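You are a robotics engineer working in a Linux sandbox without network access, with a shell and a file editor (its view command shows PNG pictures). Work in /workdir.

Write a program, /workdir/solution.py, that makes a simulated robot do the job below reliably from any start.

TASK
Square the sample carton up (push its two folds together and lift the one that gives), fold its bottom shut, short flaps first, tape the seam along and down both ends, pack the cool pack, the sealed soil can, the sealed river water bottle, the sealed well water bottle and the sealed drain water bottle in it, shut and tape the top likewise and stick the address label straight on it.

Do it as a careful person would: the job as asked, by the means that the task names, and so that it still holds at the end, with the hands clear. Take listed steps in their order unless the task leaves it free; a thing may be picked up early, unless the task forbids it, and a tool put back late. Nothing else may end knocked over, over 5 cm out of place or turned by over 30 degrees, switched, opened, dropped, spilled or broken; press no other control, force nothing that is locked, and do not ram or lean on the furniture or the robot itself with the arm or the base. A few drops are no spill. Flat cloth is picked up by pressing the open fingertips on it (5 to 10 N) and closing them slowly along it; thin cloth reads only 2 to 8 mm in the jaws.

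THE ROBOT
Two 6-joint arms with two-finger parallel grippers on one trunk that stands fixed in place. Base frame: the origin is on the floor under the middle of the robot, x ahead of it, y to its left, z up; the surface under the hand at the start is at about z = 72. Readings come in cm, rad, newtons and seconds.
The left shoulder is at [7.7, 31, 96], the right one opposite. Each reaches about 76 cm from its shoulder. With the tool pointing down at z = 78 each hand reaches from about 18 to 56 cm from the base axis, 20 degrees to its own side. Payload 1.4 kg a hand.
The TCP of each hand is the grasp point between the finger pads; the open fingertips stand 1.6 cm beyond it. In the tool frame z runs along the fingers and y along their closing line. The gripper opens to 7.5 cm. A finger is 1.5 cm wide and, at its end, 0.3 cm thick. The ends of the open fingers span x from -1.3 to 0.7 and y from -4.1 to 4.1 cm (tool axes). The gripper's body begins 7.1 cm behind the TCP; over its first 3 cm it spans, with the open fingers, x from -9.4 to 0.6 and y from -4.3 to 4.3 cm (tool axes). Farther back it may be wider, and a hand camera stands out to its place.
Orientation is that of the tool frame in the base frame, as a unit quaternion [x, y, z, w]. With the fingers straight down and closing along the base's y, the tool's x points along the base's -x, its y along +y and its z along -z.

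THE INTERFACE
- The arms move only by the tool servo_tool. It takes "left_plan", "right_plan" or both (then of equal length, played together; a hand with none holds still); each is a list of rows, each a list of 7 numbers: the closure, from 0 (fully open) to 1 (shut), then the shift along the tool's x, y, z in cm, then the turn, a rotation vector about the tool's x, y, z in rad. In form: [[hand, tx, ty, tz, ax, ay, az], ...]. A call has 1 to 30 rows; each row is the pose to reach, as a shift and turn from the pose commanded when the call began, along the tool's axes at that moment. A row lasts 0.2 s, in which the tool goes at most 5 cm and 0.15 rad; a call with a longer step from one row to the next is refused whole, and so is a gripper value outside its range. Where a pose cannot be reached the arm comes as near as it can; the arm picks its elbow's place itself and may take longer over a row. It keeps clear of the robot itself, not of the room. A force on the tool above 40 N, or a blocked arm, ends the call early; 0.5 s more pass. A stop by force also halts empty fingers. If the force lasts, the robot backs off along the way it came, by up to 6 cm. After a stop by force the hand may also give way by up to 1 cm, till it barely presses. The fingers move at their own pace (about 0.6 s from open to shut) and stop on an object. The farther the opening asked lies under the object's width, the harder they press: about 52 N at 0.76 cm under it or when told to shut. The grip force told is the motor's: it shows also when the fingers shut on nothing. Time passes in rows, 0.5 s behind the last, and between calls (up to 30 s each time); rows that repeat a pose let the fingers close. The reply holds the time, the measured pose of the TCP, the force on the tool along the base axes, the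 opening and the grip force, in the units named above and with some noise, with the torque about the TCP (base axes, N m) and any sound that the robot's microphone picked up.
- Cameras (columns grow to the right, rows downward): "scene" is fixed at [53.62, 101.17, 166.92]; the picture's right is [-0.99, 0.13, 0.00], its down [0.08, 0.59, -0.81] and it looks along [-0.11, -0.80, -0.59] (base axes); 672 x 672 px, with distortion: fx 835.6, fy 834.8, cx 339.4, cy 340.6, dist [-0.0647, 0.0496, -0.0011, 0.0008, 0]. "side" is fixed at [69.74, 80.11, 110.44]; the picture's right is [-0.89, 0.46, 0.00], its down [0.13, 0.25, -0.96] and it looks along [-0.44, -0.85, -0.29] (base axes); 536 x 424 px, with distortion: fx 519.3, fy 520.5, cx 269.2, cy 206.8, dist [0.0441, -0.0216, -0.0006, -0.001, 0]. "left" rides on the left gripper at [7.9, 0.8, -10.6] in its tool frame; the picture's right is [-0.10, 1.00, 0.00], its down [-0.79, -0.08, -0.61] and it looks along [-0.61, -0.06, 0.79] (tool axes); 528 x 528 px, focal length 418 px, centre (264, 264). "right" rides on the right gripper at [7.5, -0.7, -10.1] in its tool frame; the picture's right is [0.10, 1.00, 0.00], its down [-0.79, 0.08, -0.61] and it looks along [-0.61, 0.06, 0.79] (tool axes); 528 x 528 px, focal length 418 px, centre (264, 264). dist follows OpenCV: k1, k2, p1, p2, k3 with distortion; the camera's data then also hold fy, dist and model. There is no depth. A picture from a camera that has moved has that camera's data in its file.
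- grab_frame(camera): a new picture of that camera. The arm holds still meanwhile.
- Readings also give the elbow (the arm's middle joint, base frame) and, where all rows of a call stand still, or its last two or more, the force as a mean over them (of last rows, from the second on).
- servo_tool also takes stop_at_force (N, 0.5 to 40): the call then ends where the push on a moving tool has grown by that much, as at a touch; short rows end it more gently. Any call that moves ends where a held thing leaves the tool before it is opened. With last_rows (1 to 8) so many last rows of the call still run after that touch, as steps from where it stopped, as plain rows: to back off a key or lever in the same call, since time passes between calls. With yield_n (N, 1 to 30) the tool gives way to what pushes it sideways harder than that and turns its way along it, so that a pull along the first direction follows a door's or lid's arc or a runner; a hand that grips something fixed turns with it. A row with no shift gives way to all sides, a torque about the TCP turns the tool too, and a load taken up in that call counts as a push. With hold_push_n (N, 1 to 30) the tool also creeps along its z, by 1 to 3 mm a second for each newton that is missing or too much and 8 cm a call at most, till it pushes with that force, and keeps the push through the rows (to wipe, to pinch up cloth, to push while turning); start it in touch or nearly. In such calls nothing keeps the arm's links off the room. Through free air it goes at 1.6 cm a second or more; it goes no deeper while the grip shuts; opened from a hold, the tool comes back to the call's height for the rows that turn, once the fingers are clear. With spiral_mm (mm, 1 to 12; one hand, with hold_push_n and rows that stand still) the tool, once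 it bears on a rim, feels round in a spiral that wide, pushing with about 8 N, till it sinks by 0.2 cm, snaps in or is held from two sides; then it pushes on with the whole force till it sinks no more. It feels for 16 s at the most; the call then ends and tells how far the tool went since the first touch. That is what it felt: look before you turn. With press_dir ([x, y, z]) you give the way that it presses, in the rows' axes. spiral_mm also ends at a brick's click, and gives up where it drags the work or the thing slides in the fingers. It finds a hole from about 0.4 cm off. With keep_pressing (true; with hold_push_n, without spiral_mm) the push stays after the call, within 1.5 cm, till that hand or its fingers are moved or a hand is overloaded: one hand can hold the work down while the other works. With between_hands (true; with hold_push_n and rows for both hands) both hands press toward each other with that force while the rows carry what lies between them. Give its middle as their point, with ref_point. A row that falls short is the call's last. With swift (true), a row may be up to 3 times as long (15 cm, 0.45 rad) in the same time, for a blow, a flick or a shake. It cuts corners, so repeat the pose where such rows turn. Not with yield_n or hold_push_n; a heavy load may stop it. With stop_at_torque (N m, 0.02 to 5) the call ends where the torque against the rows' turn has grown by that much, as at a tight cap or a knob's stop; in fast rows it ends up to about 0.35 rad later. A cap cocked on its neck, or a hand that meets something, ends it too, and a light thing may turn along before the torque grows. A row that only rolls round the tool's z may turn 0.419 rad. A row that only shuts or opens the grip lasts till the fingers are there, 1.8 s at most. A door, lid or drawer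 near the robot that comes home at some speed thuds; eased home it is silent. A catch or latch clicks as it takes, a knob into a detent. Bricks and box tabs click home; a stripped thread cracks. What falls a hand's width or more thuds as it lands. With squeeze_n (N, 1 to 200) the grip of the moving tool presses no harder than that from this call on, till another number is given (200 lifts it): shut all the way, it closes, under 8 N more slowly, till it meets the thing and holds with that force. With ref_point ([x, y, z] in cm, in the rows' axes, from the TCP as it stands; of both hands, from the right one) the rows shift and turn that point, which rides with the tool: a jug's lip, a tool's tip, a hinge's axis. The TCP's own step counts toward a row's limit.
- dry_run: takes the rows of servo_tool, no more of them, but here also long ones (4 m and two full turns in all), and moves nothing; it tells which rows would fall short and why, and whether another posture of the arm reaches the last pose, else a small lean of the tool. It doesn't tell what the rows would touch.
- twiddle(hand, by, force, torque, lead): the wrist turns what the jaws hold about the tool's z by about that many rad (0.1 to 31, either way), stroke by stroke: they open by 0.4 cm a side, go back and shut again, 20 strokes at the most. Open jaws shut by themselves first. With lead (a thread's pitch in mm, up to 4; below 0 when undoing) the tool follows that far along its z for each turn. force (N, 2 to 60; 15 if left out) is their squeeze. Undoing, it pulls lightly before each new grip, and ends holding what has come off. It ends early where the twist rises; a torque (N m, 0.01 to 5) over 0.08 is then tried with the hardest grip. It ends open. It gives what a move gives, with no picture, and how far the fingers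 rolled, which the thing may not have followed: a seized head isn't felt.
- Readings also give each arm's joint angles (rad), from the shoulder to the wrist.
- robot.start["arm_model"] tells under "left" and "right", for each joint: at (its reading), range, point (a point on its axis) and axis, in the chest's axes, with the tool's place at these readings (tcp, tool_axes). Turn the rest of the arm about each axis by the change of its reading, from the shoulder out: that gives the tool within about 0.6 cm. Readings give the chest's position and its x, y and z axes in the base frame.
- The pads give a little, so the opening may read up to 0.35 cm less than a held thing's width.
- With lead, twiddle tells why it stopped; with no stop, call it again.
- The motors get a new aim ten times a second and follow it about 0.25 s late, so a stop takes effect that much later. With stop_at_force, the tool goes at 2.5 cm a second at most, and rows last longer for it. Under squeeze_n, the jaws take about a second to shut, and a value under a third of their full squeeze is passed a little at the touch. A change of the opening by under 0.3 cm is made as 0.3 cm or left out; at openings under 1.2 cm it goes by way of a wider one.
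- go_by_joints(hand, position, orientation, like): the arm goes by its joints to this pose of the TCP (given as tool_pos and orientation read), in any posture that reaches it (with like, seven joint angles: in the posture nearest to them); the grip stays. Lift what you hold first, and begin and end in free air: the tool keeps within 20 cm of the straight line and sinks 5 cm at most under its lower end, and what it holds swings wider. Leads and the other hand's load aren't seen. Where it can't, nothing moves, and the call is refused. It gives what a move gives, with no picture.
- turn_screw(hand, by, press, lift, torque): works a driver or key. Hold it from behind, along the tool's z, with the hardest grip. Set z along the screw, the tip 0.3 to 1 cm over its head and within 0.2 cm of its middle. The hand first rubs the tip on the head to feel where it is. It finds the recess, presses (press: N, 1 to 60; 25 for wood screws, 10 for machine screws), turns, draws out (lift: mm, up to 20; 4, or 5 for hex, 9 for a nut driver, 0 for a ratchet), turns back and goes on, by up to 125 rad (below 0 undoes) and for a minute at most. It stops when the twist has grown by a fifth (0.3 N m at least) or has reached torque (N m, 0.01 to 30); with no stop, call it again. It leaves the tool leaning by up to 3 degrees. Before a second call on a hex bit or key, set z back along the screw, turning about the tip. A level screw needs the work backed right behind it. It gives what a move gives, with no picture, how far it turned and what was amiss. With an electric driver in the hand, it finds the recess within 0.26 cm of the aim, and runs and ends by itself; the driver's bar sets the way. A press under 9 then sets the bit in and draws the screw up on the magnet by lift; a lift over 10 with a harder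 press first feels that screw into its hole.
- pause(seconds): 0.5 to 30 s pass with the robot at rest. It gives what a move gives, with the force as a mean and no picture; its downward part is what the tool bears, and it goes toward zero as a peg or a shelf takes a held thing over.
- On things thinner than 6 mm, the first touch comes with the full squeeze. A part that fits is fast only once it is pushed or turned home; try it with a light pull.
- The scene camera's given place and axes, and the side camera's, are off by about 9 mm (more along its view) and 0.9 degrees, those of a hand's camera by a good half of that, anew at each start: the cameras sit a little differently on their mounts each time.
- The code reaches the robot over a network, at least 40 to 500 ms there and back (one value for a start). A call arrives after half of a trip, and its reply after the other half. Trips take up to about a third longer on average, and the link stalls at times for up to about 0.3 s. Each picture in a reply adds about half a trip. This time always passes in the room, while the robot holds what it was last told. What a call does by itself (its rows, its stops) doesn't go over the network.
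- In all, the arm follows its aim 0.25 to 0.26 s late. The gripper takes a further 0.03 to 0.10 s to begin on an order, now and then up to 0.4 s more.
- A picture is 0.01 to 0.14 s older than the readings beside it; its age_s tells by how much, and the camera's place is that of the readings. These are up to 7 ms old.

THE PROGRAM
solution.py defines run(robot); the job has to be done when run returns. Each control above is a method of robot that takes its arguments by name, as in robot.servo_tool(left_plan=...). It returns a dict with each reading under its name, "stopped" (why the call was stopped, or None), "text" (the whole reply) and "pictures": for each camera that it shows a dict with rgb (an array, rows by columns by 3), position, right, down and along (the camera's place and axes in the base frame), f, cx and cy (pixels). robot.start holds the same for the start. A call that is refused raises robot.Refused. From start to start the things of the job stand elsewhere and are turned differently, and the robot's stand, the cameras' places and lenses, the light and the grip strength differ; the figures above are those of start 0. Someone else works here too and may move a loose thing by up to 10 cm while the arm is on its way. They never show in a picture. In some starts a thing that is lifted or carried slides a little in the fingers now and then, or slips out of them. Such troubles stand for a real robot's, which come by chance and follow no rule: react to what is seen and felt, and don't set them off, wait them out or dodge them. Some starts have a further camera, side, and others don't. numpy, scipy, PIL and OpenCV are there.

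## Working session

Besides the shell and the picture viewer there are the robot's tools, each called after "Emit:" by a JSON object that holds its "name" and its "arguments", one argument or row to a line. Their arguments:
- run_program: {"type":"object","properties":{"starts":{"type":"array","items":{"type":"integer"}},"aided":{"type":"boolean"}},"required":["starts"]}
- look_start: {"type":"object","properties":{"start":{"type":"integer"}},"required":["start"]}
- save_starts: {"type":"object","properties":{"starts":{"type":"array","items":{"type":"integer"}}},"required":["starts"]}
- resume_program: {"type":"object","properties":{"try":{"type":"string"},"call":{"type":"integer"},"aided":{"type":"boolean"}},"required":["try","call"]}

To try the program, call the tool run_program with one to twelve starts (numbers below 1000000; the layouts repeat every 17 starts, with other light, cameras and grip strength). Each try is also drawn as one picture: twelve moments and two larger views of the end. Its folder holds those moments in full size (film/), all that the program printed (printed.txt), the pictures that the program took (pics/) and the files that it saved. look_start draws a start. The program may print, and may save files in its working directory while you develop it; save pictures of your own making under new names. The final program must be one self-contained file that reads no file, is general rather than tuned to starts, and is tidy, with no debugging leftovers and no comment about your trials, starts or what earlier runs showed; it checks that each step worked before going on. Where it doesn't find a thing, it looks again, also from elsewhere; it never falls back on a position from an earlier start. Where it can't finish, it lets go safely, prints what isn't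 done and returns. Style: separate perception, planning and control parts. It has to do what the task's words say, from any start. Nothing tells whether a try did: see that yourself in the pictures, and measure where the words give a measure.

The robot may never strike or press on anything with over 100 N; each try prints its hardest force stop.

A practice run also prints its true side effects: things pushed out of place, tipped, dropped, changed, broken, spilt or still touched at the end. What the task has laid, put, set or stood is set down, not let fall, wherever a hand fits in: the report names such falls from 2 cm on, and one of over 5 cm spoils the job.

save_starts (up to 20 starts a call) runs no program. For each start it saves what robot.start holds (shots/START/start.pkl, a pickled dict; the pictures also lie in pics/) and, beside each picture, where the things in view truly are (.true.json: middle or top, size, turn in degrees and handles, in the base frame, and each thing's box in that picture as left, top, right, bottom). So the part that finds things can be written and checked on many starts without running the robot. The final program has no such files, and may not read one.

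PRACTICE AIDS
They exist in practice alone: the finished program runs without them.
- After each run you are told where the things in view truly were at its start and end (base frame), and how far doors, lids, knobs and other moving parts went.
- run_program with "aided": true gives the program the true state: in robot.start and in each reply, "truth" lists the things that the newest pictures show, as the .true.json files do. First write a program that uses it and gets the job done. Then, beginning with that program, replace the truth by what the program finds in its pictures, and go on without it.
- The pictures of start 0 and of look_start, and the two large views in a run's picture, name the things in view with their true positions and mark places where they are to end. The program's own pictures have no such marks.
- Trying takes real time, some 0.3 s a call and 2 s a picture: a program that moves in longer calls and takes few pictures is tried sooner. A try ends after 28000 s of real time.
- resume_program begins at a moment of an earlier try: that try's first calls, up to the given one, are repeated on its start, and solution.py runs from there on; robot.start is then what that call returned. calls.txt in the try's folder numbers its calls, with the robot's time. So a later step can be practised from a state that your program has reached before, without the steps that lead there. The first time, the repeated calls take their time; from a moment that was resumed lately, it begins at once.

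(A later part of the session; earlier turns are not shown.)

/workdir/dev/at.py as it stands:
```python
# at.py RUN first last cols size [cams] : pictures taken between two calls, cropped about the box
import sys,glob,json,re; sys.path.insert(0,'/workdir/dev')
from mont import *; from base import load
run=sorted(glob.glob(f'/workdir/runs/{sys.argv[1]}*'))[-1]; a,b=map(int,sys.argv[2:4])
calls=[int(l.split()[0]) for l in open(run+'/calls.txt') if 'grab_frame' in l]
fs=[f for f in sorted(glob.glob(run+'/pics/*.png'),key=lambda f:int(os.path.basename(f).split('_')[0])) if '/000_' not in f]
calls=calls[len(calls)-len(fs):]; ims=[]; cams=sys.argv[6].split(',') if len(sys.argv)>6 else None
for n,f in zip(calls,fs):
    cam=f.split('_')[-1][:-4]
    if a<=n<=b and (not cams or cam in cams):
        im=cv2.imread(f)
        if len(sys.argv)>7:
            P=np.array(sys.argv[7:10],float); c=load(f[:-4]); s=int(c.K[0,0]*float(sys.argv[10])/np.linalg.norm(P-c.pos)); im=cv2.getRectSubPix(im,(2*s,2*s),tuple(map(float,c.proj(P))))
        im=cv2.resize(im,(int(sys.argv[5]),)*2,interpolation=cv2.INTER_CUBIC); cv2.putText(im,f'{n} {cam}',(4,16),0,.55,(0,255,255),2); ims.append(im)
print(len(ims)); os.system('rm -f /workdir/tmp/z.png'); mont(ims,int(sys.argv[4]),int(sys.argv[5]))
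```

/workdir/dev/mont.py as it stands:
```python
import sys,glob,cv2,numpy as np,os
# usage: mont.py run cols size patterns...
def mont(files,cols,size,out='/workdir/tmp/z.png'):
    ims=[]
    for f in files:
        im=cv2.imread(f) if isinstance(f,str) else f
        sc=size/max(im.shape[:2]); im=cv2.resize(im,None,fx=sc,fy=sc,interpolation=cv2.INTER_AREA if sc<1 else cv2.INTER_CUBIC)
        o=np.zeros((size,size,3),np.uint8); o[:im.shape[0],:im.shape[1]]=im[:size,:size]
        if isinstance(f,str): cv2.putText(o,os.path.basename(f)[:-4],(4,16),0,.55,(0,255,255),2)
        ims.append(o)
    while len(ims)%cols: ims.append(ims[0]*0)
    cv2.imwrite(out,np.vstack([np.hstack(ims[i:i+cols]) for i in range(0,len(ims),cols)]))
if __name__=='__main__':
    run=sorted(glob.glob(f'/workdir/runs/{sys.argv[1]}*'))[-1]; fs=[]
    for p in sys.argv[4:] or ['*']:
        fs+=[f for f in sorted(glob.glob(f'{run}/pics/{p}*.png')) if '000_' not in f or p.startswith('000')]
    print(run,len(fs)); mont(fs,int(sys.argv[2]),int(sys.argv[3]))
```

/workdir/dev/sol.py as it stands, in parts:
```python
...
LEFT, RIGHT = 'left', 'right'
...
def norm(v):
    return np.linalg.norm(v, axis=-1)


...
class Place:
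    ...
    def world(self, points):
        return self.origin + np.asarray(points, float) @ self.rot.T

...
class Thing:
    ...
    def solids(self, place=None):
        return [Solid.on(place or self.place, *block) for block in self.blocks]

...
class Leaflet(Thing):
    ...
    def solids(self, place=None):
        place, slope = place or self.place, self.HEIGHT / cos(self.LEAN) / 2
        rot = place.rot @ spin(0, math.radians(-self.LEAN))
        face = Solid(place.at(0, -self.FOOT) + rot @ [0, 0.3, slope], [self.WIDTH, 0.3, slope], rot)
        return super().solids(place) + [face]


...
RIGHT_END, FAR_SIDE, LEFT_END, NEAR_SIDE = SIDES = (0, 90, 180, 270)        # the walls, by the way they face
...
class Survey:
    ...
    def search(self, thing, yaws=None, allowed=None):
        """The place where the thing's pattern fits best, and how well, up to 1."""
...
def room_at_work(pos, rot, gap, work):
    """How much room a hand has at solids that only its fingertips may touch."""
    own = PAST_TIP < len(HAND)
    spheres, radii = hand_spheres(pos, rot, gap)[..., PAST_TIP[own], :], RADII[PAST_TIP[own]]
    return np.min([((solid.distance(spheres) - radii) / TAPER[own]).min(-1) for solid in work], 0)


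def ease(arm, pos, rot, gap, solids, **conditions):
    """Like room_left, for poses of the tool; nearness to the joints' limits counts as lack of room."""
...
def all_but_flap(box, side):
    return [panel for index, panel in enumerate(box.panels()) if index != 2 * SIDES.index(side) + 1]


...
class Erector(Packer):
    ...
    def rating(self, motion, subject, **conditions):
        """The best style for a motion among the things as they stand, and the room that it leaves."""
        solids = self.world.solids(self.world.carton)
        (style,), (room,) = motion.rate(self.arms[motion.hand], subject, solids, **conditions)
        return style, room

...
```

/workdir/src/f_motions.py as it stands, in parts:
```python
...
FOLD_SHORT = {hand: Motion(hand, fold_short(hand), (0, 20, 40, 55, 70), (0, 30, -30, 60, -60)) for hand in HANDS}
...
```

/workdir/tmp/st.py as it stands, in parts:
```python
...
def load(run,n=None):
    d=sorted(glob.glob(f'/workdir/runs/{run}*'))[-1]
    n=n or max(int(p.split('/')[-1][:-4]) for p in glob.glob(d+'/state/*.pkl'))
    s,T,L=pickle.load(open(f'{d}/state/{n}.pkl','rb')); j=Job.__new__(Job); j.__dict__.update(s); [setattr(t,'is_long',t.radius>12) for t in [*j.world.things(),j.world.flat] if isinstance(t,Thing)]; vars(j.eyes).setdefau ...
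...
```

View /workdir/tmp/z.png

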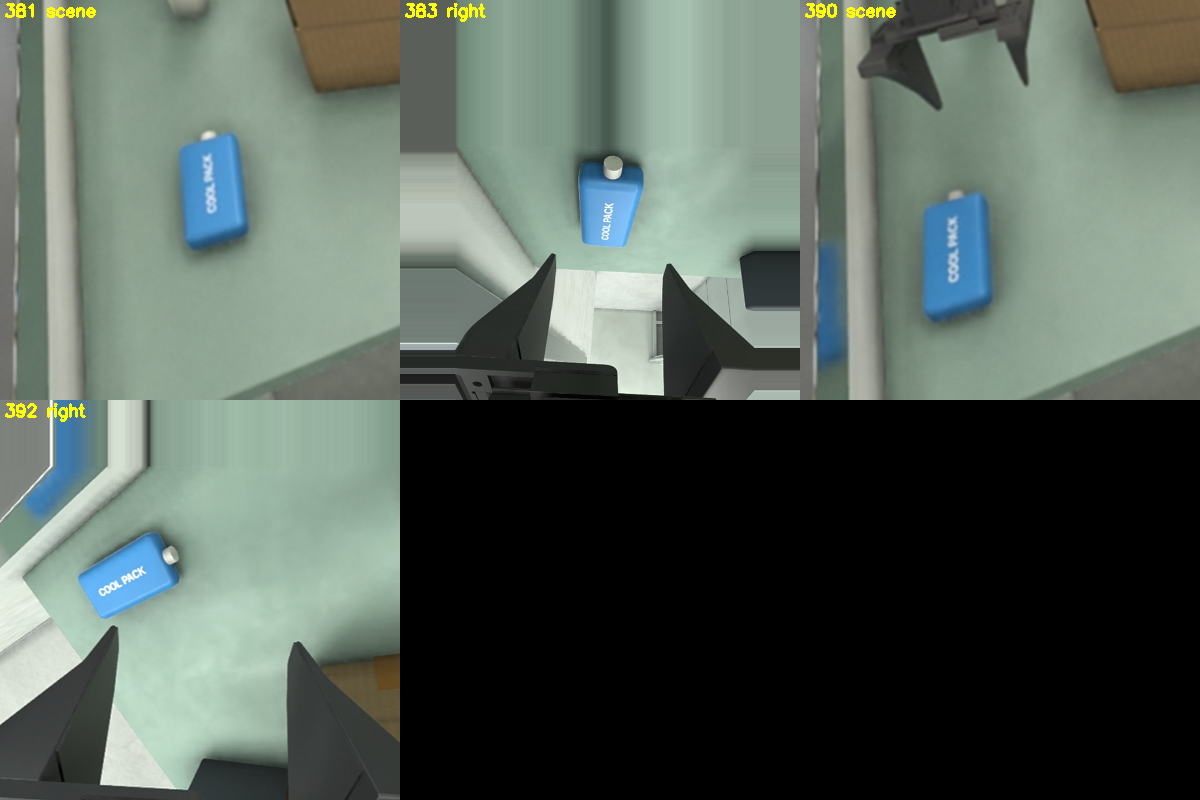

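```bash
cd /workdir; awk '/checkpoint [0-9]* 9 pack/{f=1} /checkpoint 522/{f=0} f' runs/141_start83/log.txt | cut -c1-200 | head -70; dev/show locate_box on_short_flap FOLD_SHORT
```

```text
== checkpoint 488 9 pack the samples  cpu=19 t=1324
#490 back_up:2940 R 52,-31,82 e0.1,0.0,0.3 a0 g0.0 
#491 back_up:2941 R 50,-28,80 e0.2,-0.3,-0.2 a0 g0.0 
#492 fold_short:2953 L 37,-5,96 e-0.2,-0.1,0.0 a0 g0.0 
#493 fold_short:2954 L 37,-5,88 e-0.3,-0.1,0.0 a1 g0.0 
#494 bend:2925 L 39,-8,88 e-0.1,0.1,-0.1 a0 g0.0 F1,-1,-0 | R 50,-28,80 e0.1,-0.2,-0.2 a1 g0.0 F-1,1,0 
   T [52.7, -14.3, 77.2] yaw -60 tilt 90 | Lt=4
#495 bend:2925 L 39,-9,88 e-0.5,0.6,-0.6 a2 g0.0 F2,-3,-2 | R 50,-28,80 e0.1,-0.2,-0.2 a1 g0.0 F-1,2,0 
   T [52.7, -14.3, 77.2] yaw -60 tilt 90 | Lt=15
#496 bend:2925 L 40,-10,87 e-1.5,2.1,-1.9 a6 g0.0 F2,-3,-3 | R 50,-28,80 e0.1,-0.2,-0.2 a1 g0.0 F-2,3,0 
   T [52.7, -14.3, 77.2] yaw -60 tilt 90 | Lt=18
#497 bend:2925 L 41,-11,86 e-2.1,3.2,-2.2 a9 g0.0 F2,-3,-5 | R 50,-28,80 e0.5,-0.5,-0.2 a2 g0.0 F-1,2,0 
   T [53.1, -14.5, 77.2] yaw -60 tilt 90 | Lt=20
#498 bend:2925 L 41,-12,84 e-2.4,4.0,-1.7 a10 g0.0 F1,-2,-6 | R 50,-28,80 e0.6,-0.7,-0.2 a2 g0.0 F-1,1,0 
   T [53.2, -14.7, 77.2] yaw -60 tilt 90 | Lt=26
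#499 bend:2925 L 41,-13,83 e-2.7,4.4,-0.6 a11 g0.0 F0,-0,-6 | R 50,-28,80 e0.6,-0.7,-0.3 a2 g0.0 F-0,0,0 
   T [53.3, -14.8, 77.2] yaw -60 tilt 90 | Lt=31
#500 bend:2925 L 41,-13,81 e-2.6,4.2,0.8 a10 g0.0 F-1,1,-5 | R 50,-28,80 e0.7,-0.7,-0.3 a3 g0.0 F0,-1,0 
   T [53.3, -14.8, 77.2] yaw -60 tilt 90 | Lt=36
#501 fold_short:2958 L 41,-11,94 e0.1,0.1,0.0 a0 g0.0 | R 50,-28,80 e0.7,-0.8,-0.3 a3 g0.0 
   T [53.4, -14.9, 77.2] yaw -60 tilt 90 | Lt=16
#502 fold_backed:2964 R 52,-31,82 e-0.1,-0.3,-0.1 a1 g0.0 
#504 look_at:2469 R 35,-26,111 e0.0,0.1,-0.1 a0 g7.5 
   box  [ 44.5 -18.2 -59.8  91.8   1.7   1.3  54.1   2.3] err [-1.7  0.8  1.2 -0.1  1.7  2.1 38.4  1.4] (np.float64(1.0086580086580086), 2)
#506 back_up:2940 L 37,-5,82 e-0.1,-0.3,0.0 a0 g0.0 
#507 back_up:2941 L 38,-8,80 e-0.1,0.1,0.0 a0 g0.0 
#508 fold_short:2953 R 50,-31,96 e-0.0,0.0,0.0 a0 g0.0 
#509 fold_short:2953 R 52,-31,96 e-0.1,-0.0,0.1 a0 g0.0 
#510 fold_short:2954 R 52,-31,88 e-0.1,-0.0,0.1 a0 g0.0 
#511 bend:2925 R 50,-28,88 e-0.1,-0.4,-0.7 a1 g0.0 F-1,1,-0 | L 38,-8,80 e0.1,-0.3,0.4 a1 g0.0 F1,-1,0 
   T [53.1, -14.6, 77.2] yaw -61 tilt 90 | Rt=10
#512 bend:2925 R 49,-26,88 e-0.1,-0.5,-0.6 a1 g0.0 F-2,3,-2 | L 38,-8,80 e0.2,-0.3,0.4 a1 g0.0 F1,-2,0 
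   T [53.1, -14.6, 77.2] yaw -61 tilt 90 | Rt=23
#513 bend:2925 R 49,-25,87 e-0.2,-0.4,-0.7 a1 g0.0 F-2,3,-3 | L 38,-8,80 e0.2,-0.3,0.4 a1 g0.0 F1,-3,0 
   T [53.1, -14.6, 77.2] yaw -61 tilt 90 | Rt=41
#514 bend:2925 R 48,-24,86 e-0.2,-0.6,-0.6 a1 g0.0 F-1,2,-4 | L 38,-8,80 e0.2,-0.3,0.4 a1 g0.0 F1,-2,0 
   T [53.1, -14.6, 77.2] yaw -61 tilt 90 | Rt=54
#515 bend:2925 R 47,-23,84 e-0.1,-0.8,-0.2 a2 g0.0 F-1,1,-4 | L 38,-8,80 e0.2,-0.3,0.3 a1 g0.0 F1,-1,0 
   T [53.1, -14.6, 77.2] yaw -61 tilt 90 | Rt=66
#516 bend:2925 R 47,-23,83 e-0.2,-0.8,-0.3 a2 g0.0 F-0,0,-4 | L 38,-8,80 e0.2,-0.3,0.3 a1 g0.0 F0,-0,0 
   T [53.1, -14.6, 77.2] yaw -61 tilt 90 | Rt=86
#517 bend:2925 R 47,-23,81 e-0.3,-0.7,-0.2 a2 g0.0 F0,-1,-4 | L 38,-8,80 e0.1,-0.2,0.1 a1 g0.0 F-0,1,0 
   T [53.1, -14.6, 77.2] yaw -61 tilt 90 | Rt=104
#518 fold_short:2958 R 48,-24,94 e0.0,-0.1,-0.3 a1 g0.0 | L 38,-8,80 e0.1,-0.2,0.2 a1 g0.0 
   T [53.1, -14.6, 77.2] yaw -61 tilt 90 | Rt=54
#519 fold_backed:2964 L 37,-5,82 e-0.1,0.1,-0.1 a0 g0.0 
#521 look_at:2469 R 30,-26,110 e-0.0,0.0,-0.0 a0 g7.5 
   box  [ 44.3 -18.2 -60.2  91.4  54.6   3.2  52.8   2. ] err [-1.8  0.6  0.8 -0.6  nan  4.  37.2  1.1] (np.float64(0.7338935574229691), 2)
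   off leafl[-1.   0.8  1.3] addre[-1.8  0.4  0.8] tape [-0.1  1.6  1. ]
# d_perception.py
def locate_box(guesses, pictures, spread, scale=3):
    """The box whose silhouette and outline fit the pictures, and the share of the outline that does.
    spread: how far each of a guess's numbers may be off.
    """
    spread, middle = np.array(spread, float), guesses[0].place.at(0, 0, 10)
    votes = [np.select([picture.classes == CARD, among(picture.classes, {DARK, HIDDEN})], [1.0, 0.0], -1.0)
             * (scale * max(10, picture.depth(middle)) / picture.focal[0]) ** 2 for picture in pictures]
    votes = [cv2.resize(vote, tuple(np.array(vote.shape[::-1]) // scale), interpolation=cv2.INTER_AREA) for vote in votes]
    def area(guess, steps):
        pieces = np.array(guess.like(guess.numbers + steps * spread).pieces())
        return sum((vote * silhouette(picture, pieces, scale)).sum()
                   for picture, vote in zip(pictures, votes)) - 2 * steps @ steps
    def fit(guess):
        steps, score = climb(partial(area, guess), np.eye(len(spread))[spread > 0])
        found = guess.like(guess.numbers + steps * spread)
        return score + (80 * roofed(found, pictures) - 400 * tape_shows(found, pictures) if found.lying else 0), found
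    _, box = max(map(fit, guesses), key=lambda pair: pair[0])
    numbers, quality = fit_outlines(lambda trial: [(box.like(trial).pieces(), {CARD}, SEEN - {CARD, DARK})],
                                    box.numbers, spread / 2, pictures)
    return box.like(numbers), quality
# f_motions.py
def on_short_flap(box, hand, angle, head, roll, radius=6.2):
    """The shut fingertips on a short flap, and the way to push."""
    point, push = box.on_flap(END[hand], angle, radius, proud=0.5)
    rot = box.place.aim(END[hand] + 180 - OUTWARD[hand] * head, np.interp(angle, (0, 90, 110), (48, 66, 72)), roll)
    return Target.tip(point, rot, 0), push
```

```bash
cd /workdir; python3 dev/at.py 141_start83 484 522 3 400 scene,right,left 44 -16 82 20
```

```text
7
```

View /workdir/tmp/z.png

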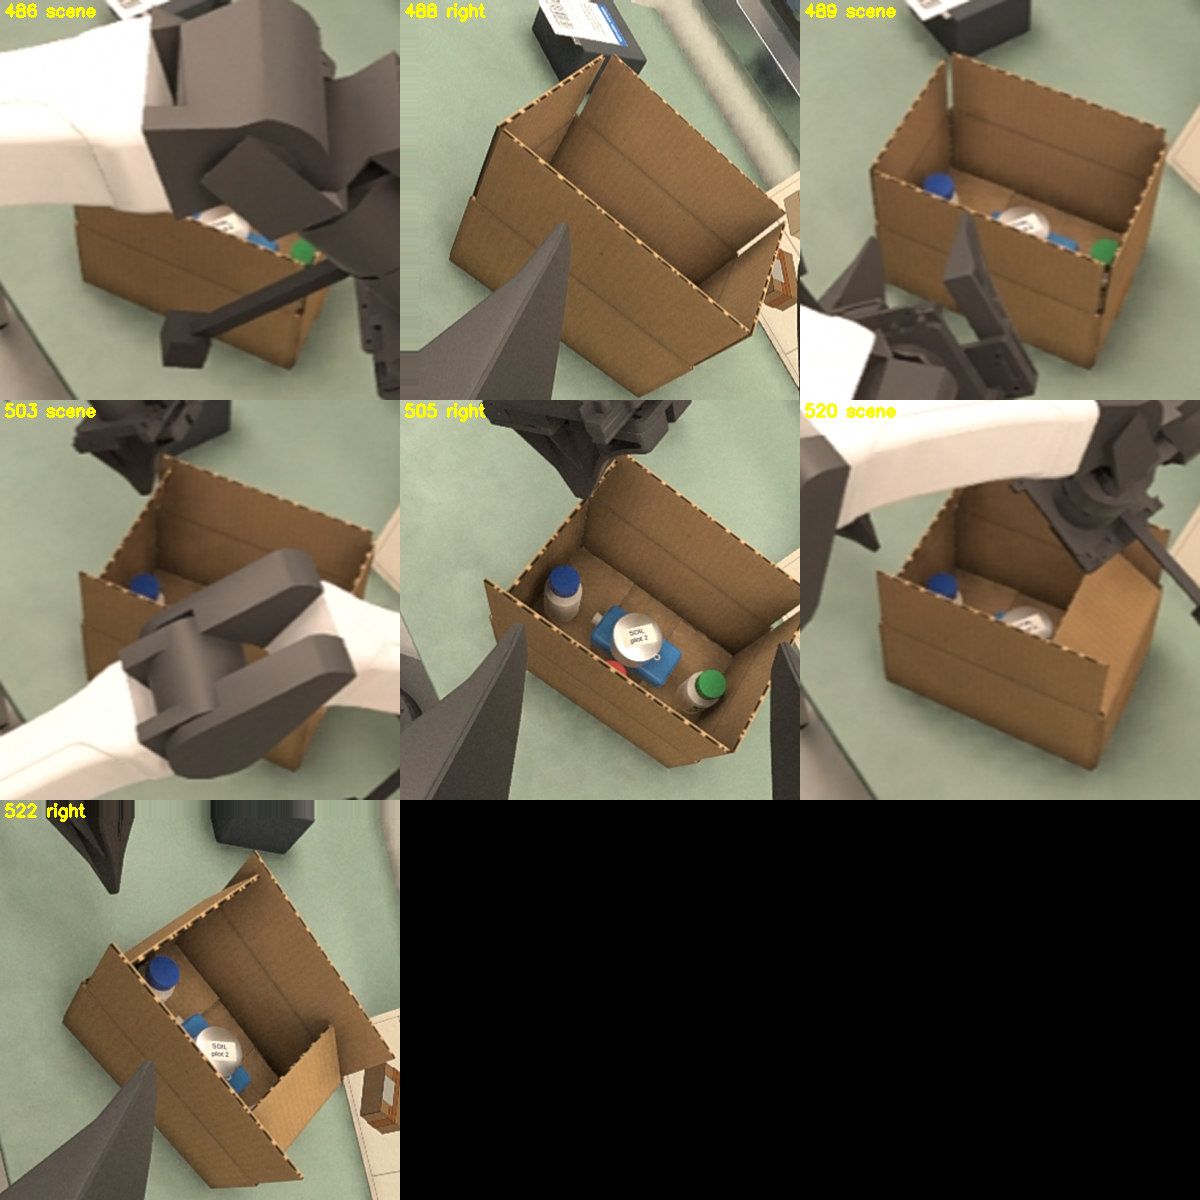

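```bash
cd /workdir; dev/show FOLD_SHORT Motion ease room_at_work room_left; grep -n "FOLD_SHORT" src/f_motions.py; cat > tmp/k8.py <<'EOF'
from st import *
j,T=load('141_start83',488); box=j.world.carton; print(box.numbers)
m=FOLD_SHORT[LEFT]; work=all_but_flap(box,LEFT_END)
print(j.rating(m,box,work=work))
for st in m.styles:
    way=m.way(box,*st); pos=np.array([t.pos for t in way]); rot=np.array([t.rot for t in way])
    print(st,ease(j.arms[LEFT],pos,rot,0,j.world.solids(box)),room_at_work(pos,rot,0,work))
EOF
cd tmp; python3 k8.py
```

```text
# e_planning.py
def room_left(arm, q, gap, solids, other=None, held=(), work=()):
    """How much room (cm) an arm has in these postures; only the fingertips may touch the table.
    `other` holds the other arm's spheres, `held` those of a load in the tool frame; `work` is a bar to the arm alone.
    """
    spheres = arm.spheres(q, gap)
    room = [trunk_clearance(spheres) - 1.5, clearance(spheres, RADII, solids),
            clearance(spheres[..., len(HAND):, :], RADII[len(HAND):], work) + 2,
            ((spheres[..., PAST_TIP, 2] - RADII[PAST_TIP] - TABLE_Z) / TAPER).min(-1)]
    if other is not None:
        room.append(separation(spheres, WIDE_RADII, *other))
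    if len(held):
        pos, rot = arm.pose(q)
        load = pos[..., None, :] + held[:, :3] @ np.swapaxes(rot, -1, -2)
        links = slice(len(HAND) + 4, None)
        room += [clearance(load, held[:, 3], [*solids, *TRUNK, *SHOULDERS]),
                 (load[..., 2] - held[:, 3] - TABLE_Z).min(-1),
                 separation(load, held[:, 3], spheres[..., links, :], RADII[links])]
        if other is not None:
            room.append(separation(load, held[:, 3], *other))
    return np.min(room, 0)
# e_planning.py
def room_at_work(pos, rot, gap, work):
    """How much room a hand has at solids that only its fingertips may touch."""
    own = PAST_TIP < len(HAND)
    spheres, radii = hand_spheres(pos, rot, gap)[..., PAST_TIP[own], :], RADII[PAST_TIP[own]]
    return np.min([((solid.distance(spheres) - radii) / TAPER[own]).min(-1) for solid in work], 0)
# e_planning.py
def ease(arm, pos, rot, gap, solids, **conditions):
    """Like room_left, for poses of the tool; nearness to the joints' limits counts as lack of room."""
    q, leeway = arm.solve(pos, rot)
    room, gap = np.array(20 * leeway), np.broadcast_to(gap, leeway.shape).ravel()
    able = np.flatnonzero(leeway > 0)
    for batch in np.array_split(able, 1 + len(able) // 800) if len(able) else ():
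        room.flat[batch] = np.minimum(room.flat[batch],
                                      room_left(arm, q.reshape(-1, 6)[batch], gap[batch], solids, **conditions))
    return room
# f_motions.py
class Motion:
    """A step of one hand. way(subject, *style) gives its targets; the styles come best first.
    An awkward style counts as having less room, so it is used only where no other will do.
    """
    def __init__(self, hand, way, *choices, awkward=lambda *style: False):
        self.hand, self.way, self.styles = hand, way, list(itertools.product(*choices))
        self.awkward = np.array([awkward(*style) for style in self.styles])
    def rate(self, arm, subject, solids, frames=(HOME,), work=(), **conditions):
        """For each frame by which the subject may be moved: the best style and the room along its way."""
        ways = [self.way(subject, *style) for style in self.styles]
        pos, rot, gap = (np.array([[getattr(target, part) for target in way] for way in ways])
                         for part in ('pos', 'rot', 'gap'))
        rooms = np.full((len(frames), len(ways)), 1.5 + room_at_work(pos, rot, gap, work).min(-1) if work else 9.0)
        fit = rooms[0] > min(1.5, rooms.max() - 0.5) if work else rooms[0] > 0
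        origins = np.array([frame.origin for frame in frames])[:, None, None]
        axes = np.array([frame.rot for frame in frames])[:, None, None]
        for batch in np.array_split(np.arange(len(frames)), min(len(frames), 1 + len(frames) * pos.size // 30000)):
            poses = origins[batch] + apply(axes[batch], pos[fit] - HOME.origin), axes[batch] @ rot[fit]
            cells = np.ix_(batch, fit)
            rooms[cells] = np.minimum(rooms[cells], ease(arm, *poses, gap[fit], solids, **conditions).min(-1))
        rooms = np.where(self.awkward, np.minimum(rooms, np.clip(0.4 * rooms, 0, 1)), rooms)
        best = (np.minimum(rooms, 3) - 0.3 * np.linspace(0, 1, len(ways)) - 99 * ~fit).argmax(-1)
        return [self.styles[index] for index in best], rooms[np.arange(len(frames)), best]
    def sweep(self, subject, style):
        """The spheres of the hand along its way."""
        centres = np.vstack([hand_spheres(target.pos, target.rot, target.gap) for target in self.way(subject, *style)])
        return np.c_[centres, np.resize(HAND[:, 3], len(centres))]
193:FOLD_SHORT = {hand: Motion(hand, fold_short(hand), (0, 20, 40, 55, 70), (0, 30, -30, 60, -60)) for hand in HANDS}
[ 44.1 -17.3 -59.7  91.6   3.7   8.9   2.7   0. ]
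((0, 0), np.float64(2.4893937667831523))
(0, 0) [11.3 11.2 10.3  2.5] [11.7  7.8  4.3  1.9]
(0, 30) [11.3 11.2 10.4  4.4] [10.9  6.3  4.3 -0.3]
(0, -30) [11.3  9.8 10.3  2.8] [10.6  5.7  3.7 -1.2]
(0, 60) [11.4 11.3 10.6  8. ] [ 9.3  5.4  2.1 -1.9]
(0, -60) [11.3 10.1 10.4  5.2] [ 9.1  5.   1.8 -1.7]
(20, 0) [11.3  8.6 10.3  2.5] [11.   7.5  4.2  0.9]
(20, 30) [11.3 11.2 10.3  2.7] [10.3  5.9  3.1  0.7]
(20, -30) [11.3  7.6 10.4  4.4] [11.1  6.5  4.1 -1.3]
(20, 60) [11.3 11.2 10.4  5. ] [ 8.3  3.6  2.1 -1.8]
(20, -60) [11.4  9.  10.6  8.1] [10.5  6.5  2.1 -1.8]
(40, 0) [10.7  6.7 10.1  1.5] [9.7 5.8 3.8 0.2]
(40, 30) [11.1  8.7 10.   0. ] [9.1 4.9 2.4 1.5]
(40, -30) [11.1  6.8 10.4  4.8] [10.8  6.8  4.3 -1.3]
(40, 60) [11.1 11.   9.9  0.8] [ 7.7  2.8  1.6 -1.4]
(40, -60) [11.1  9.  10.3  9.3] [11.5  8.2  2.9 -1.4]
(55, 0) [10.3  6.1  9.7  0.2] [ 9.   4.6  3.7 -0.1]
(55, 30) [10.9  7.4  6.9 -2.4] [8.1 4.  2.3 1.5]
(55, -30) [11.2  7.  10.2  4.3] [10.3  5.9  4.4 -0.9]
(55, 60) [10.8 10.5  6.2 -2.8] [ 7.3  2.6  1.2 -0. ]
(55, -60) [4.9 4.9 4.3 4.3] [10.1  6.6  3.6 -0.7]
(70, 0) [10.4  6.2  5.  -1.5] [ 8.6  3.8  3.8 -0.5]
(70, 30) [10.5  6.8  1.5 -4.9] [7.4 2.7 2.3 0.4]
(70, -30) [8.5 7.8 8.6 3.1] [ 9.   5.3  3.8 -0.6]
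(70, 60) [10.3  9.4 -0.3 -6.5] [6.7 2.  1.2 0.7]
(70, -60) [-2.3 -2.3 -2.2 -1.5] [9.2 5.3 2.2 0.2]
```

```bash
cd /workdir; python3 - <<'EOF'
import re,glob,numpy as np
for f in sorted(glob.glob('runs/1[34][0-9]_start*/log.txt')):
    out=[];cur=[]
    for l in open(f):
        if ' bend:' in l:
            m=re.search(r'bend:\d+ (\w) \S+ e(\S+) ',l); cur.append(np.linalg.norm([float(x) for x in m.group(2).split(',')])); h=m.group(1)
        elif l.startswith('#') and cur: out.append(f'{h}{max(cur):.1f}'); cur=[]
    if out: print(f[5:-8],*out)
EOF
```

```text
132_start36 L0.5 L1.9 R1.0 L0.6 R0.9
132_start37 L0.7 L0.7 R1.1 L1.0 R0.8
132_start38 L0.5 L1.2 R1.3
132_start41 L0.5 L1.0 R1.0
132_start43 L0.8 L0.9 R1.3 L1.0 R1.0
132_start48 L0.6 L0.7 R1.7 L0.8 R1.0
132_start51 L0.7 L0.9 R0.8 L1.1 R0.9
133_start41 L0.7 L0.7 R1.1
134_start56 L0.6 L0.7 R1.1
136_start55 L0.7 L1.8 R1.3 L0.6 R1.0
136_start57 L0.6 L2.3 R1.1 L0.9 R0.7
136_start58 L0.4 L1.2 R1.1 L1.0
136_start62 L0.7 L1.7 R1.1
136_start64 L0.6 L0.9 R0.8
136_start65 L0.6 L1.0 R1.3 L0.9 R1.2
136_start66 L0.6 L1.8 R0.7
136_start67 L0.5 L2.2 R0.5 L1.0 R0.7
136_start69 L0.8 L1.6 R0.7 L1.6 R0.8
141_start68 L0.6 L2.5 R0.7 L0.8 R1.0
141_start70 L0.5 L1.0 R1.0 L0.7 R0.9
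141_start71 L0.5 L0.9 R0.9 L0.9 R0.7
141_start73 L0.5 L0.9 R0.7 L0.6 R0.9
141_start75 L0.6 L1.4 R1.0
141_start76 L0.6 L1.7 R0.6 L0.3 R0.8
141_start77 L0.5 L1.3 R1.0 L1.4 R1.0
141_start79 L0.5 L1.9 R1.0
141_start80 L0.5 L1.5 R0.7 L0.7 R0.7
141_start81 L0.7 L0.9 R0.9 L1.6 R0.9
141_start83 L0.7 L2.3 R0.8 L5.2 R0.9
```

```bash
cd /workdir; awk '/checkpoint [0-9]* 8 turn/{f=1} /checkpoint 488/{f=0} f' runs/141_start83/log.txt | grep -E "box  |T \[|leant|carry" | cut -c1-200 | tail -22; cat > tmp/k9.py <<'EOF'
from st import *
j,T=load('141_start83',488)
for k,x in T.items():
    if k.startswith('carton') or 'bottle' in k: print(k,{a:b for a,b in x.items() if a in('centre','now','yaw','size')})
EOF
cd tmp; python3 k9.py; sed -n 170,195p ../src/f_motions.py
```

```text
carry cool pack left 90 0.0 220 [32.  4. 72.] 40 1.8 False
carry cool pack right 90 0.0 40 [ 45.2 -17.8  72.9] -59.20432083900659 1.7 True
carry soil can left 90 0.0 60 [30.  8. 72.] 0 1.5 False
carry soil can right 90 0.0 0 [ 44.9 -18.   75.2] 120.79567916099342 1.4 True
carry river water bottle left 90 0.0 0 [32.  4. 72.] 0 1.7 False
carry river water bottle right 90 0.0 0 [ 39.8 -10.3  72.7] -59.20432083900659 1.6 True
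carry well water bottle left 40 0.0 340 [40.  0. 72.] 300 2.1 False
carry well water bottle right 110 0.0 160 [ 49.2 -26.1  72.7] 120.79567916099342 2.3 True
carry drain water bottle left 90 0.0 0 [28.  8. 72.] 0 1.9 False
carry drain water bottle right 90 0.0 0 [ 39.8 -21.   72.7] 45.79567916099341 1.9 True
   box  [ 44.1 -17.3 -59.7  91.6   3.7   8.9   2.7   0. ] err [-1.7  1.2  0.3  0.3  3.7  9.7  2.7 -0.9] (np.float64(0.7056603773584905), 2)
carton {'centre': [52.8, -14.3, 77.2], 'size': [23.0, 10.1, 0.4], 'yaw': -60.0}
carton inside {'size': [21.8, 14.8], 'yaw': -60.0}
river water bottle {'centre': [41.3, -10.9, 76.5], 'size': [3.9, 3.9, 7.6], 'yaw': 151.0}
well water bottle {'centre': [50.5, -26.8, 76.5], 'size': [3.9, 3.9, 7.6], 'yaw': 18.0}
drain water bottle {'centre': [41.4, -21.7, 76.1], 'size': [3.9, 3.9, 7.6], 'yaw': 50.0}
carton left bottom flap {'centre': [42.1, -11.9, 72.5], 'now': 89.8}
carton left wall {'centre': [40.0, -8.4, 77.2], 'now': 88.2}
carton front bottom flap {'centre': [49.3, -16.3, 72.2], 'now': 90.1}
carton left top flap {'centre': [40.0, -8.4, 86.0], 'now': -0.0}
carton front top flap {'centre': [52.8, -14.3, 86.4], 'now': -0.8}
carton back bottom flap {'centre': [42.3, -20.8, 72.2], 'now': 90.0}
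carton back wall {'centre': [38.8, -22.8, 77.2], 'now': 91.8}
carton right bottom flap {'centre': [49.5, -25.2, 72.5], 'now': 89.8}
carton right wall {'centre': [51.6, -28.7, 77.2], 'now': 88.2}
carton back top flap {'centre': [38.9, -22.8, 86.4], 'now': 0.9}
carton right top flap {'centre': [51.6, -28.7, 86.0], 'now': -0.0}

def on_short_flap(box, hand, angle, head, roll, radius=6.2):
    """The shut fingertips on a short flap, and the way to push."""
    point, push = box.on_flap(END[hand], angle, radius, proud=0.5)
    rot = box.place.aim(END[hand] + 180 - OUTWARD[hand] * head, np.interp(angle, (0, 90, 110), (48, 66, 72)), roll)
    return Target.tip(point, rot, 0), push


def fold_short(hand):
    return lambda box, head, roll: [on_short_flap(box, hand, angle, head, roll)[0].raised(up)
                                    for angle, up in ((-20, 5), (-20, 0), (45, 0), (108, 0))]


def back_wall(hand):
    def way(box, head, dip, roll):
        sign = OUTWARD[hand]
        rot = box.place.aim(END[hand] + 180 - sign * head, dip, roll)
        return [Target.tip(box.place.at(sign * (HALF_LENGTH + off), 0, box.top - 2.2 + up), rot, 0)
                for off, up in ((4, 2), (0.5, 0))]
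    return way


HOLD_SQUARE = {hand: Motion(hand, hold_square(hand)) for hand in HANDS}
FOLD_SHORT = {hand: Motion(hand, fold_short(hand), (0, 20, 40, 55, 70), (0, 30, -30, 60, -60)) for hand in HANDS}
BACK_WALL = {hand: Motion(hand, back_wall(hand), (0, 25, 50, 70), (28, 40, 55), (0, 60, -60)) for hand in HANDS}
```

```bash
cd /workdir; awk '/checkpoint [0-9]* 6 fold/{f=1} /checkpoint [0-9]* 7 tape the bottom  cpu/{f=0} f' runs/141_start77/log.txt | grep -E "roll:|Setback|box  |T \[|bear_down|shut_longs" | cut -c1-170 | head -75
```

```text
#211 shut_longs:3058 L 44,-8,97 e0.1,0.2,0.2 a0 g5.6 | R 39,-21,96 e0.0,-0.2,0.0 a1 g0.0 
#212 shut_longs:3059 L 39,-10,91 e-0.2,-0.9,0.1 a2 g5.6 F-0,-0,-7 | R 43,-19,91 e-0.0,0.0,0.0 a0 g0.0 F0,0,-7 
   T [37.1, -19.1, 85.1] yaw -54 tilt 90 | Bb=90 Fb=90
#213 bear_down:781 L 39,-11,91 e-0.2,-0.2,0.2 a1 g5.6 F0,0,-14 
#214 shut_longs:3064 R 41,-25,96 e-0.0,0.1,-0.1 a0 g0.0 
   box  [ 43.1 -15.  -54.1  88.5  90.6  91.   89.9  88.2] err [-0.7 -0.6 -0.1 -0.   0.6  0.7 -0.1 -2.1] (np.float64(1.0354838709677419), 2)
#227 roll:3162 R 53,-25,105 e-0.2,-0.1,-0.3 a1 g2.2 | roller 13.8,-0.3,-5.0 
#228 roll:3162 R 53,-24,105 e-0.2,-0.0,-0.6 a1 g2.2 F-4,5,0 | roller 12.5,-0.1,-5.3 
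#229 roll:3162 R 53,-25,105 e-0.3,-0.1,-0.7 a1 g2.2 | roller 13.6,-0.2,-5.3 
#230 roll:3162 R 53,-24,105 e-0.4,0.2,-0.5 a2 g2.2 F-5,7,0 | roller 12.0,0.1,-5.2 
#231 roll:3162 R 53,-24,105 e-0.4,0.3,-0.5 a2 g2.2 F-5,7,0 | roller 12.0,0.0,-5.2 
#232 roll:3162 R 54,-24,105 e-0.5,0.1,-0.4 a1 g2.2 | roller 13.3,1.0,-5.0 
#233 roll:3162 R 54,-24,105 e-0.5,0.3,-0.4 a2 g2.2 F-5,7,0 | roller 11.9,1.1,-5.1 
#234 roll:3162 R 54,-24,105 e-0.5,0.3,-0.5 a2 g2.2 F-5,7,0 | roller 11.9,1.1,-5.1 
#235 roll:3162 R 53,-26,105 e-0.2,-0.1,-0.5 a1 g2.2 | roller 13.8,-1.2,-5.2 
#236 roll:3162 R 52,-25,105 e-0.6,0.2,-0.7 a3 g2.2 F-5,7,0 | roller 11.9,-1.3,-5.3 
#237 roll:3162 R 52,-25,105 e-0.7,0.2,-0.7 a2 g2.2 F-5,7,0 | roller 11.8,-1.2,-5.3 
#238 roll:3162 R 55,-24,105 e-0.3,-0.0,-0.2 a1 g2.2 | roller 13.6,2.7,-4.9 
#239 roll:3162 R 55,-23,105 e-0.3,0.4,-0.3 a2 g2.2 F-5,7,0 | roller 11.9,2.6,-5.0 
#240 roll:3162 R 54,-23,105 e-0.4,0.5,-0.2 a2 g2.2 F-5,7,0 | roller 11.8,2.3,-4.9 
#241 roll:3162 R 51,-27,105 e-0.1,-0.3,-0.3 a1 g2.2 | roller 14.2,-2.6,-4.9 
#242 roll:3162 R 51,-26,105 e-0.5,0.2,-0.6 a3 g2.2 F-5,7,0 | roller 11.8,-2.4,-5.3 
#243 roll:3162 R 51,-25,105 e-0.6,0.2,-0.7 a3 g2.2 F-5,7,0 | roller 11.8,-2.3,-5.4 
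Setback while trying to tape the bottom: the tape does not take
   T [37.4, -19.1, 85.1] yaw -53 tilt 90 | Bb=83 Fb=79
   T [37.6, -19.4, 85.1] yaw -53 tilt 90 | Bb=78 Fb=71
   T [36.6, -18.8, 85.1] yaw -51 tilt 90 | Bb=56 Fb=53
   T [36.6, -18.8, 85.1] yaw -51 tilt 90 | Bb=53
   box  [ 42.  -14.6 -50.   88.6  88.   56.6  89.2  61.8] err [-1.1 -0.8  1.  -0.5 -0.2  3.8  1.   8.8] (np.float64(0.7111597374179431), 2)
#276 shut_longs:3058 L 42,-9,97 e0.1,-0.1,0.3 a1 g5.6 | R 40,-20,95 e0.0,-0.2,0.1 a1 g0.0 
#277 shut_longs:3059 L 38,-10,91 e0.2,-0.7,0.2 a1 g5.6 F-0,-0,-7 | R 42,-18,91 e0.1,0.0,0.0 a0 g0.0 F0,0,-7 
   T [36.6, -18.8, 85.1] yaw -50 tilt 90 | Bb=90 Fb=90
#278 bear_down:781 L 38,-11,91 e-0.1,-0.1,0.2 a1 g5.6 F0,0,-14 
#279 shut_longs:3064 R 41,-25,96 e-0.2,-0.1,-0.1 a0 g0.0 
   box  [ 42.2 -14.3 -50.1  89.3  90.2  89.5  89.9  89.6] err [-0.8 -0.6 -0.1  0.8  0.2 -0.8 -0.1 -0.7] (np.float64(1.0333333333333334), 2)
#293 roll:3162 R 53,-24,105 e-0.1,-0.0,-0.4 a1 g2.2 | roller 13.8,-0.2,-5.0 
#294 roll:3162 R 52,-23,105 e-0.2,0.1,-0.3 a1 g2.2 F-4,5,0 | roller 12.6,-0.1,-5.0 
#295 roll:3162 R 53,-24,105 e-0.1,-0.2,-0.4 a1 g2.2 | roller 13.9,-0.1,-5.0 
#296 roll:3162 R 52,-23,105 e-0.3,0.5,-0.5 a3 g2.2 F-5,7,0 | roller 11.8,0.2,-5.1 
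#297 roll:3162 R 52,-23,105 e-0.3,0.5,-0.5 a2 g2.2 F-5,7,0 | roller 11.8,0.0,-5.1 
#298 roll:3162 R 54,-23,105 e-0.2,0.0,-0.2 a1 g2.2 | roller 13.6,1.1,-4.9 
#299 roll:3162 R 53,-22,105 e-0.5,0.3,-0.3 a3 g2.2 F-5,7,0 | roller 11.7,1.1,-5.0 
#300 roll:3162 R 53,-22,105 e-0.5,0.3,-0.3 a3 g2.2 F-5,7,0 | roller 11.7,1.1,-5.0 
#301 roll:3162 R 52,-24,105 e-0.1,0.0,-0.5 a1 g2.2 | roller 13.8,-1.2,-5.1 
#302 roll:3162 R 52,-24,105 e-0.6,0.3,-0.6 a3 g2.2 F-5,7,0 | roller 11.8,-1.3,-5.3 
   T [36.7, -18.5, 85.1] yaw -49 tilt 90 |
#303 roll:3162 R 52,-23,105 e-0.6,0.2,-0.7 a3 g2.2 F-5,7,0 | roller 11.7,-1.3,-5.4 
#304 roll:3162 R 55,-22,105 e-0.3,0.0,-0.5 a1 g2.2 | roller 13.5,2.5,-5.1 
#305 roll:3162 R 54,-21,105 e-0.3,0.6,-0.6 a3 g2.2 F-5,7,0 | roller 11.5,2.5,-5.2 
#306 roll:3162 R 54,-21,105 e-0.4,0.7,-0.6 a3 g2.2 F-5,7,0 | roller 11.4,2.4,-5.2 
#307 roll:3162 R 51,-25,105 e-0.0,-0.2,-0.3 a1 g2.2 | roller 14.0,-2.4,-5.0 
#308 roll:3162 R 51,-24,105 e-0.6,0.3,-0.6 a3 g2.2 F-5,7,0 | roller 11.6,-2.3,-5.3 
#309 roll:3162 R 51,-24,105 e-0.6,0.4,-0.7 a3 g2.2 F-5,7,0 | roller 11.6,-2.3,-5.3 
Setback while trying to tape the bottom: the tape does not take
   T [37.3, -19.1, 85.1] yaw -48 tilt 90 | Bb=82 Fb=76
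   T [37.5, -19.1, 85.1] yaw -48 tilt 90 | Bb=79 Fb=66
   T [36.6, -18.6, 85.1] yaw -46 tilt 90 | Bb=57 Fb=53
   T [36.6, -18.6, 85.1] yaw -46 tilt 90 | Bb=53
   box  [ 41.7 -13.5 -47.   89.7  86.1  54.5  87.5  55.8] err [-0.9 -0.5 -1.   0.9 -2.1  1.7 -0.7  2.9] (np.float64(0.9578454332552693), 2)
#339 shut_longs:3058 L 41,-8,97 e-0.2,-0.1,0.2 a0 g5.6 | R 40,-19,95 e0.0,-0.2,0.1 a1 g0.0 
#340 shut_longs:3059 L 37,-10,91 e0.1,-0.4,0.2 a1 g5.6 F-0,-0,-7 | R 42,-17,91 e0.2,-0.0,-0.0 a0 g0.0 F0,0,-7 
   T [36.6, -18.6, 85.1] yaw -46 tilt 90 | Bb=90 Fb=90
#341 bear_down:781 L 37,-10,91 e-0.1,-0.1,0.2 a1 g5.6 F0,0,-14 
#342 shut_longs:3064 R 41,-24,96 e-0.1,-0.0,-0.1 a0 g0.0 
   box  [ 41.8 -13.3 -46.9  89.1  89.8  89.7  90.1  90. ] err [-0.8 -0.3 -0.9  0.3 -0.2 -0.6  0.1 -0.3] (np.float64(1.0945454545454545), 2)
#356 roll:3162 R 53,-22,105 e-0.0,-0.1,-0.5 a1 g2.2 | roller 13.9,-0.2,-5.2 
#357 roll:3162 R 52,-21,105 e-0.1,-0.0,-0.5 a1 g2.2 F-4,4,0 | roller 12.7,-0.1,-5.2  heard: rip
#358 roll:3162 R 52,-21,105 e0.0,-0.3,-0.9 a1 g2.2 F-4,4,0 | roller 12.7,-0.2,-5.2 
#359 roll:3162 R 52,-21,107 e0.0,-0.4,-0.9 a2 g2.2 F-4,4,0 | roller 12.6,-0.3,-3.6  heard: rip
#360 roll:3162 R 52,-21,109 e0.0,-0.3,-0.9 a2 g2.2 F-4,4,0 | roller 12.6,-0.1,-1.9  heard: rip
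#361 roll:3162 R 52,-21,109 e0.0,-0.4,-1.1 a2 g2.2 F-2,2,0 | roller 12.6,-0.0,-1.3 
#362 roll:3162 R 53,-21,110 e-0.1,-0.0,-0.4 a1 g2.2 F-2,2,0 | roller 12.4,0.3,0.4 
#363 roll:3162 R 52,-21,111 e-0.4,0.6,-0.1 a2 g2.2 F-2,2,0 | roller 11.7,0.5,1.2 
#364 roll:3162 R 52,-21,111 e-1.0,1.2,-0.6 a5 g2.2 F-2,2,0 | roller 9.9,-0.1,1.3 
#365 roll:3162 R 51,-20,111 e-0.2,0.0,0.1 a1 g2.2 F0,0,-8 | roller 10.2,-0.1,1.3  heard: rip
```

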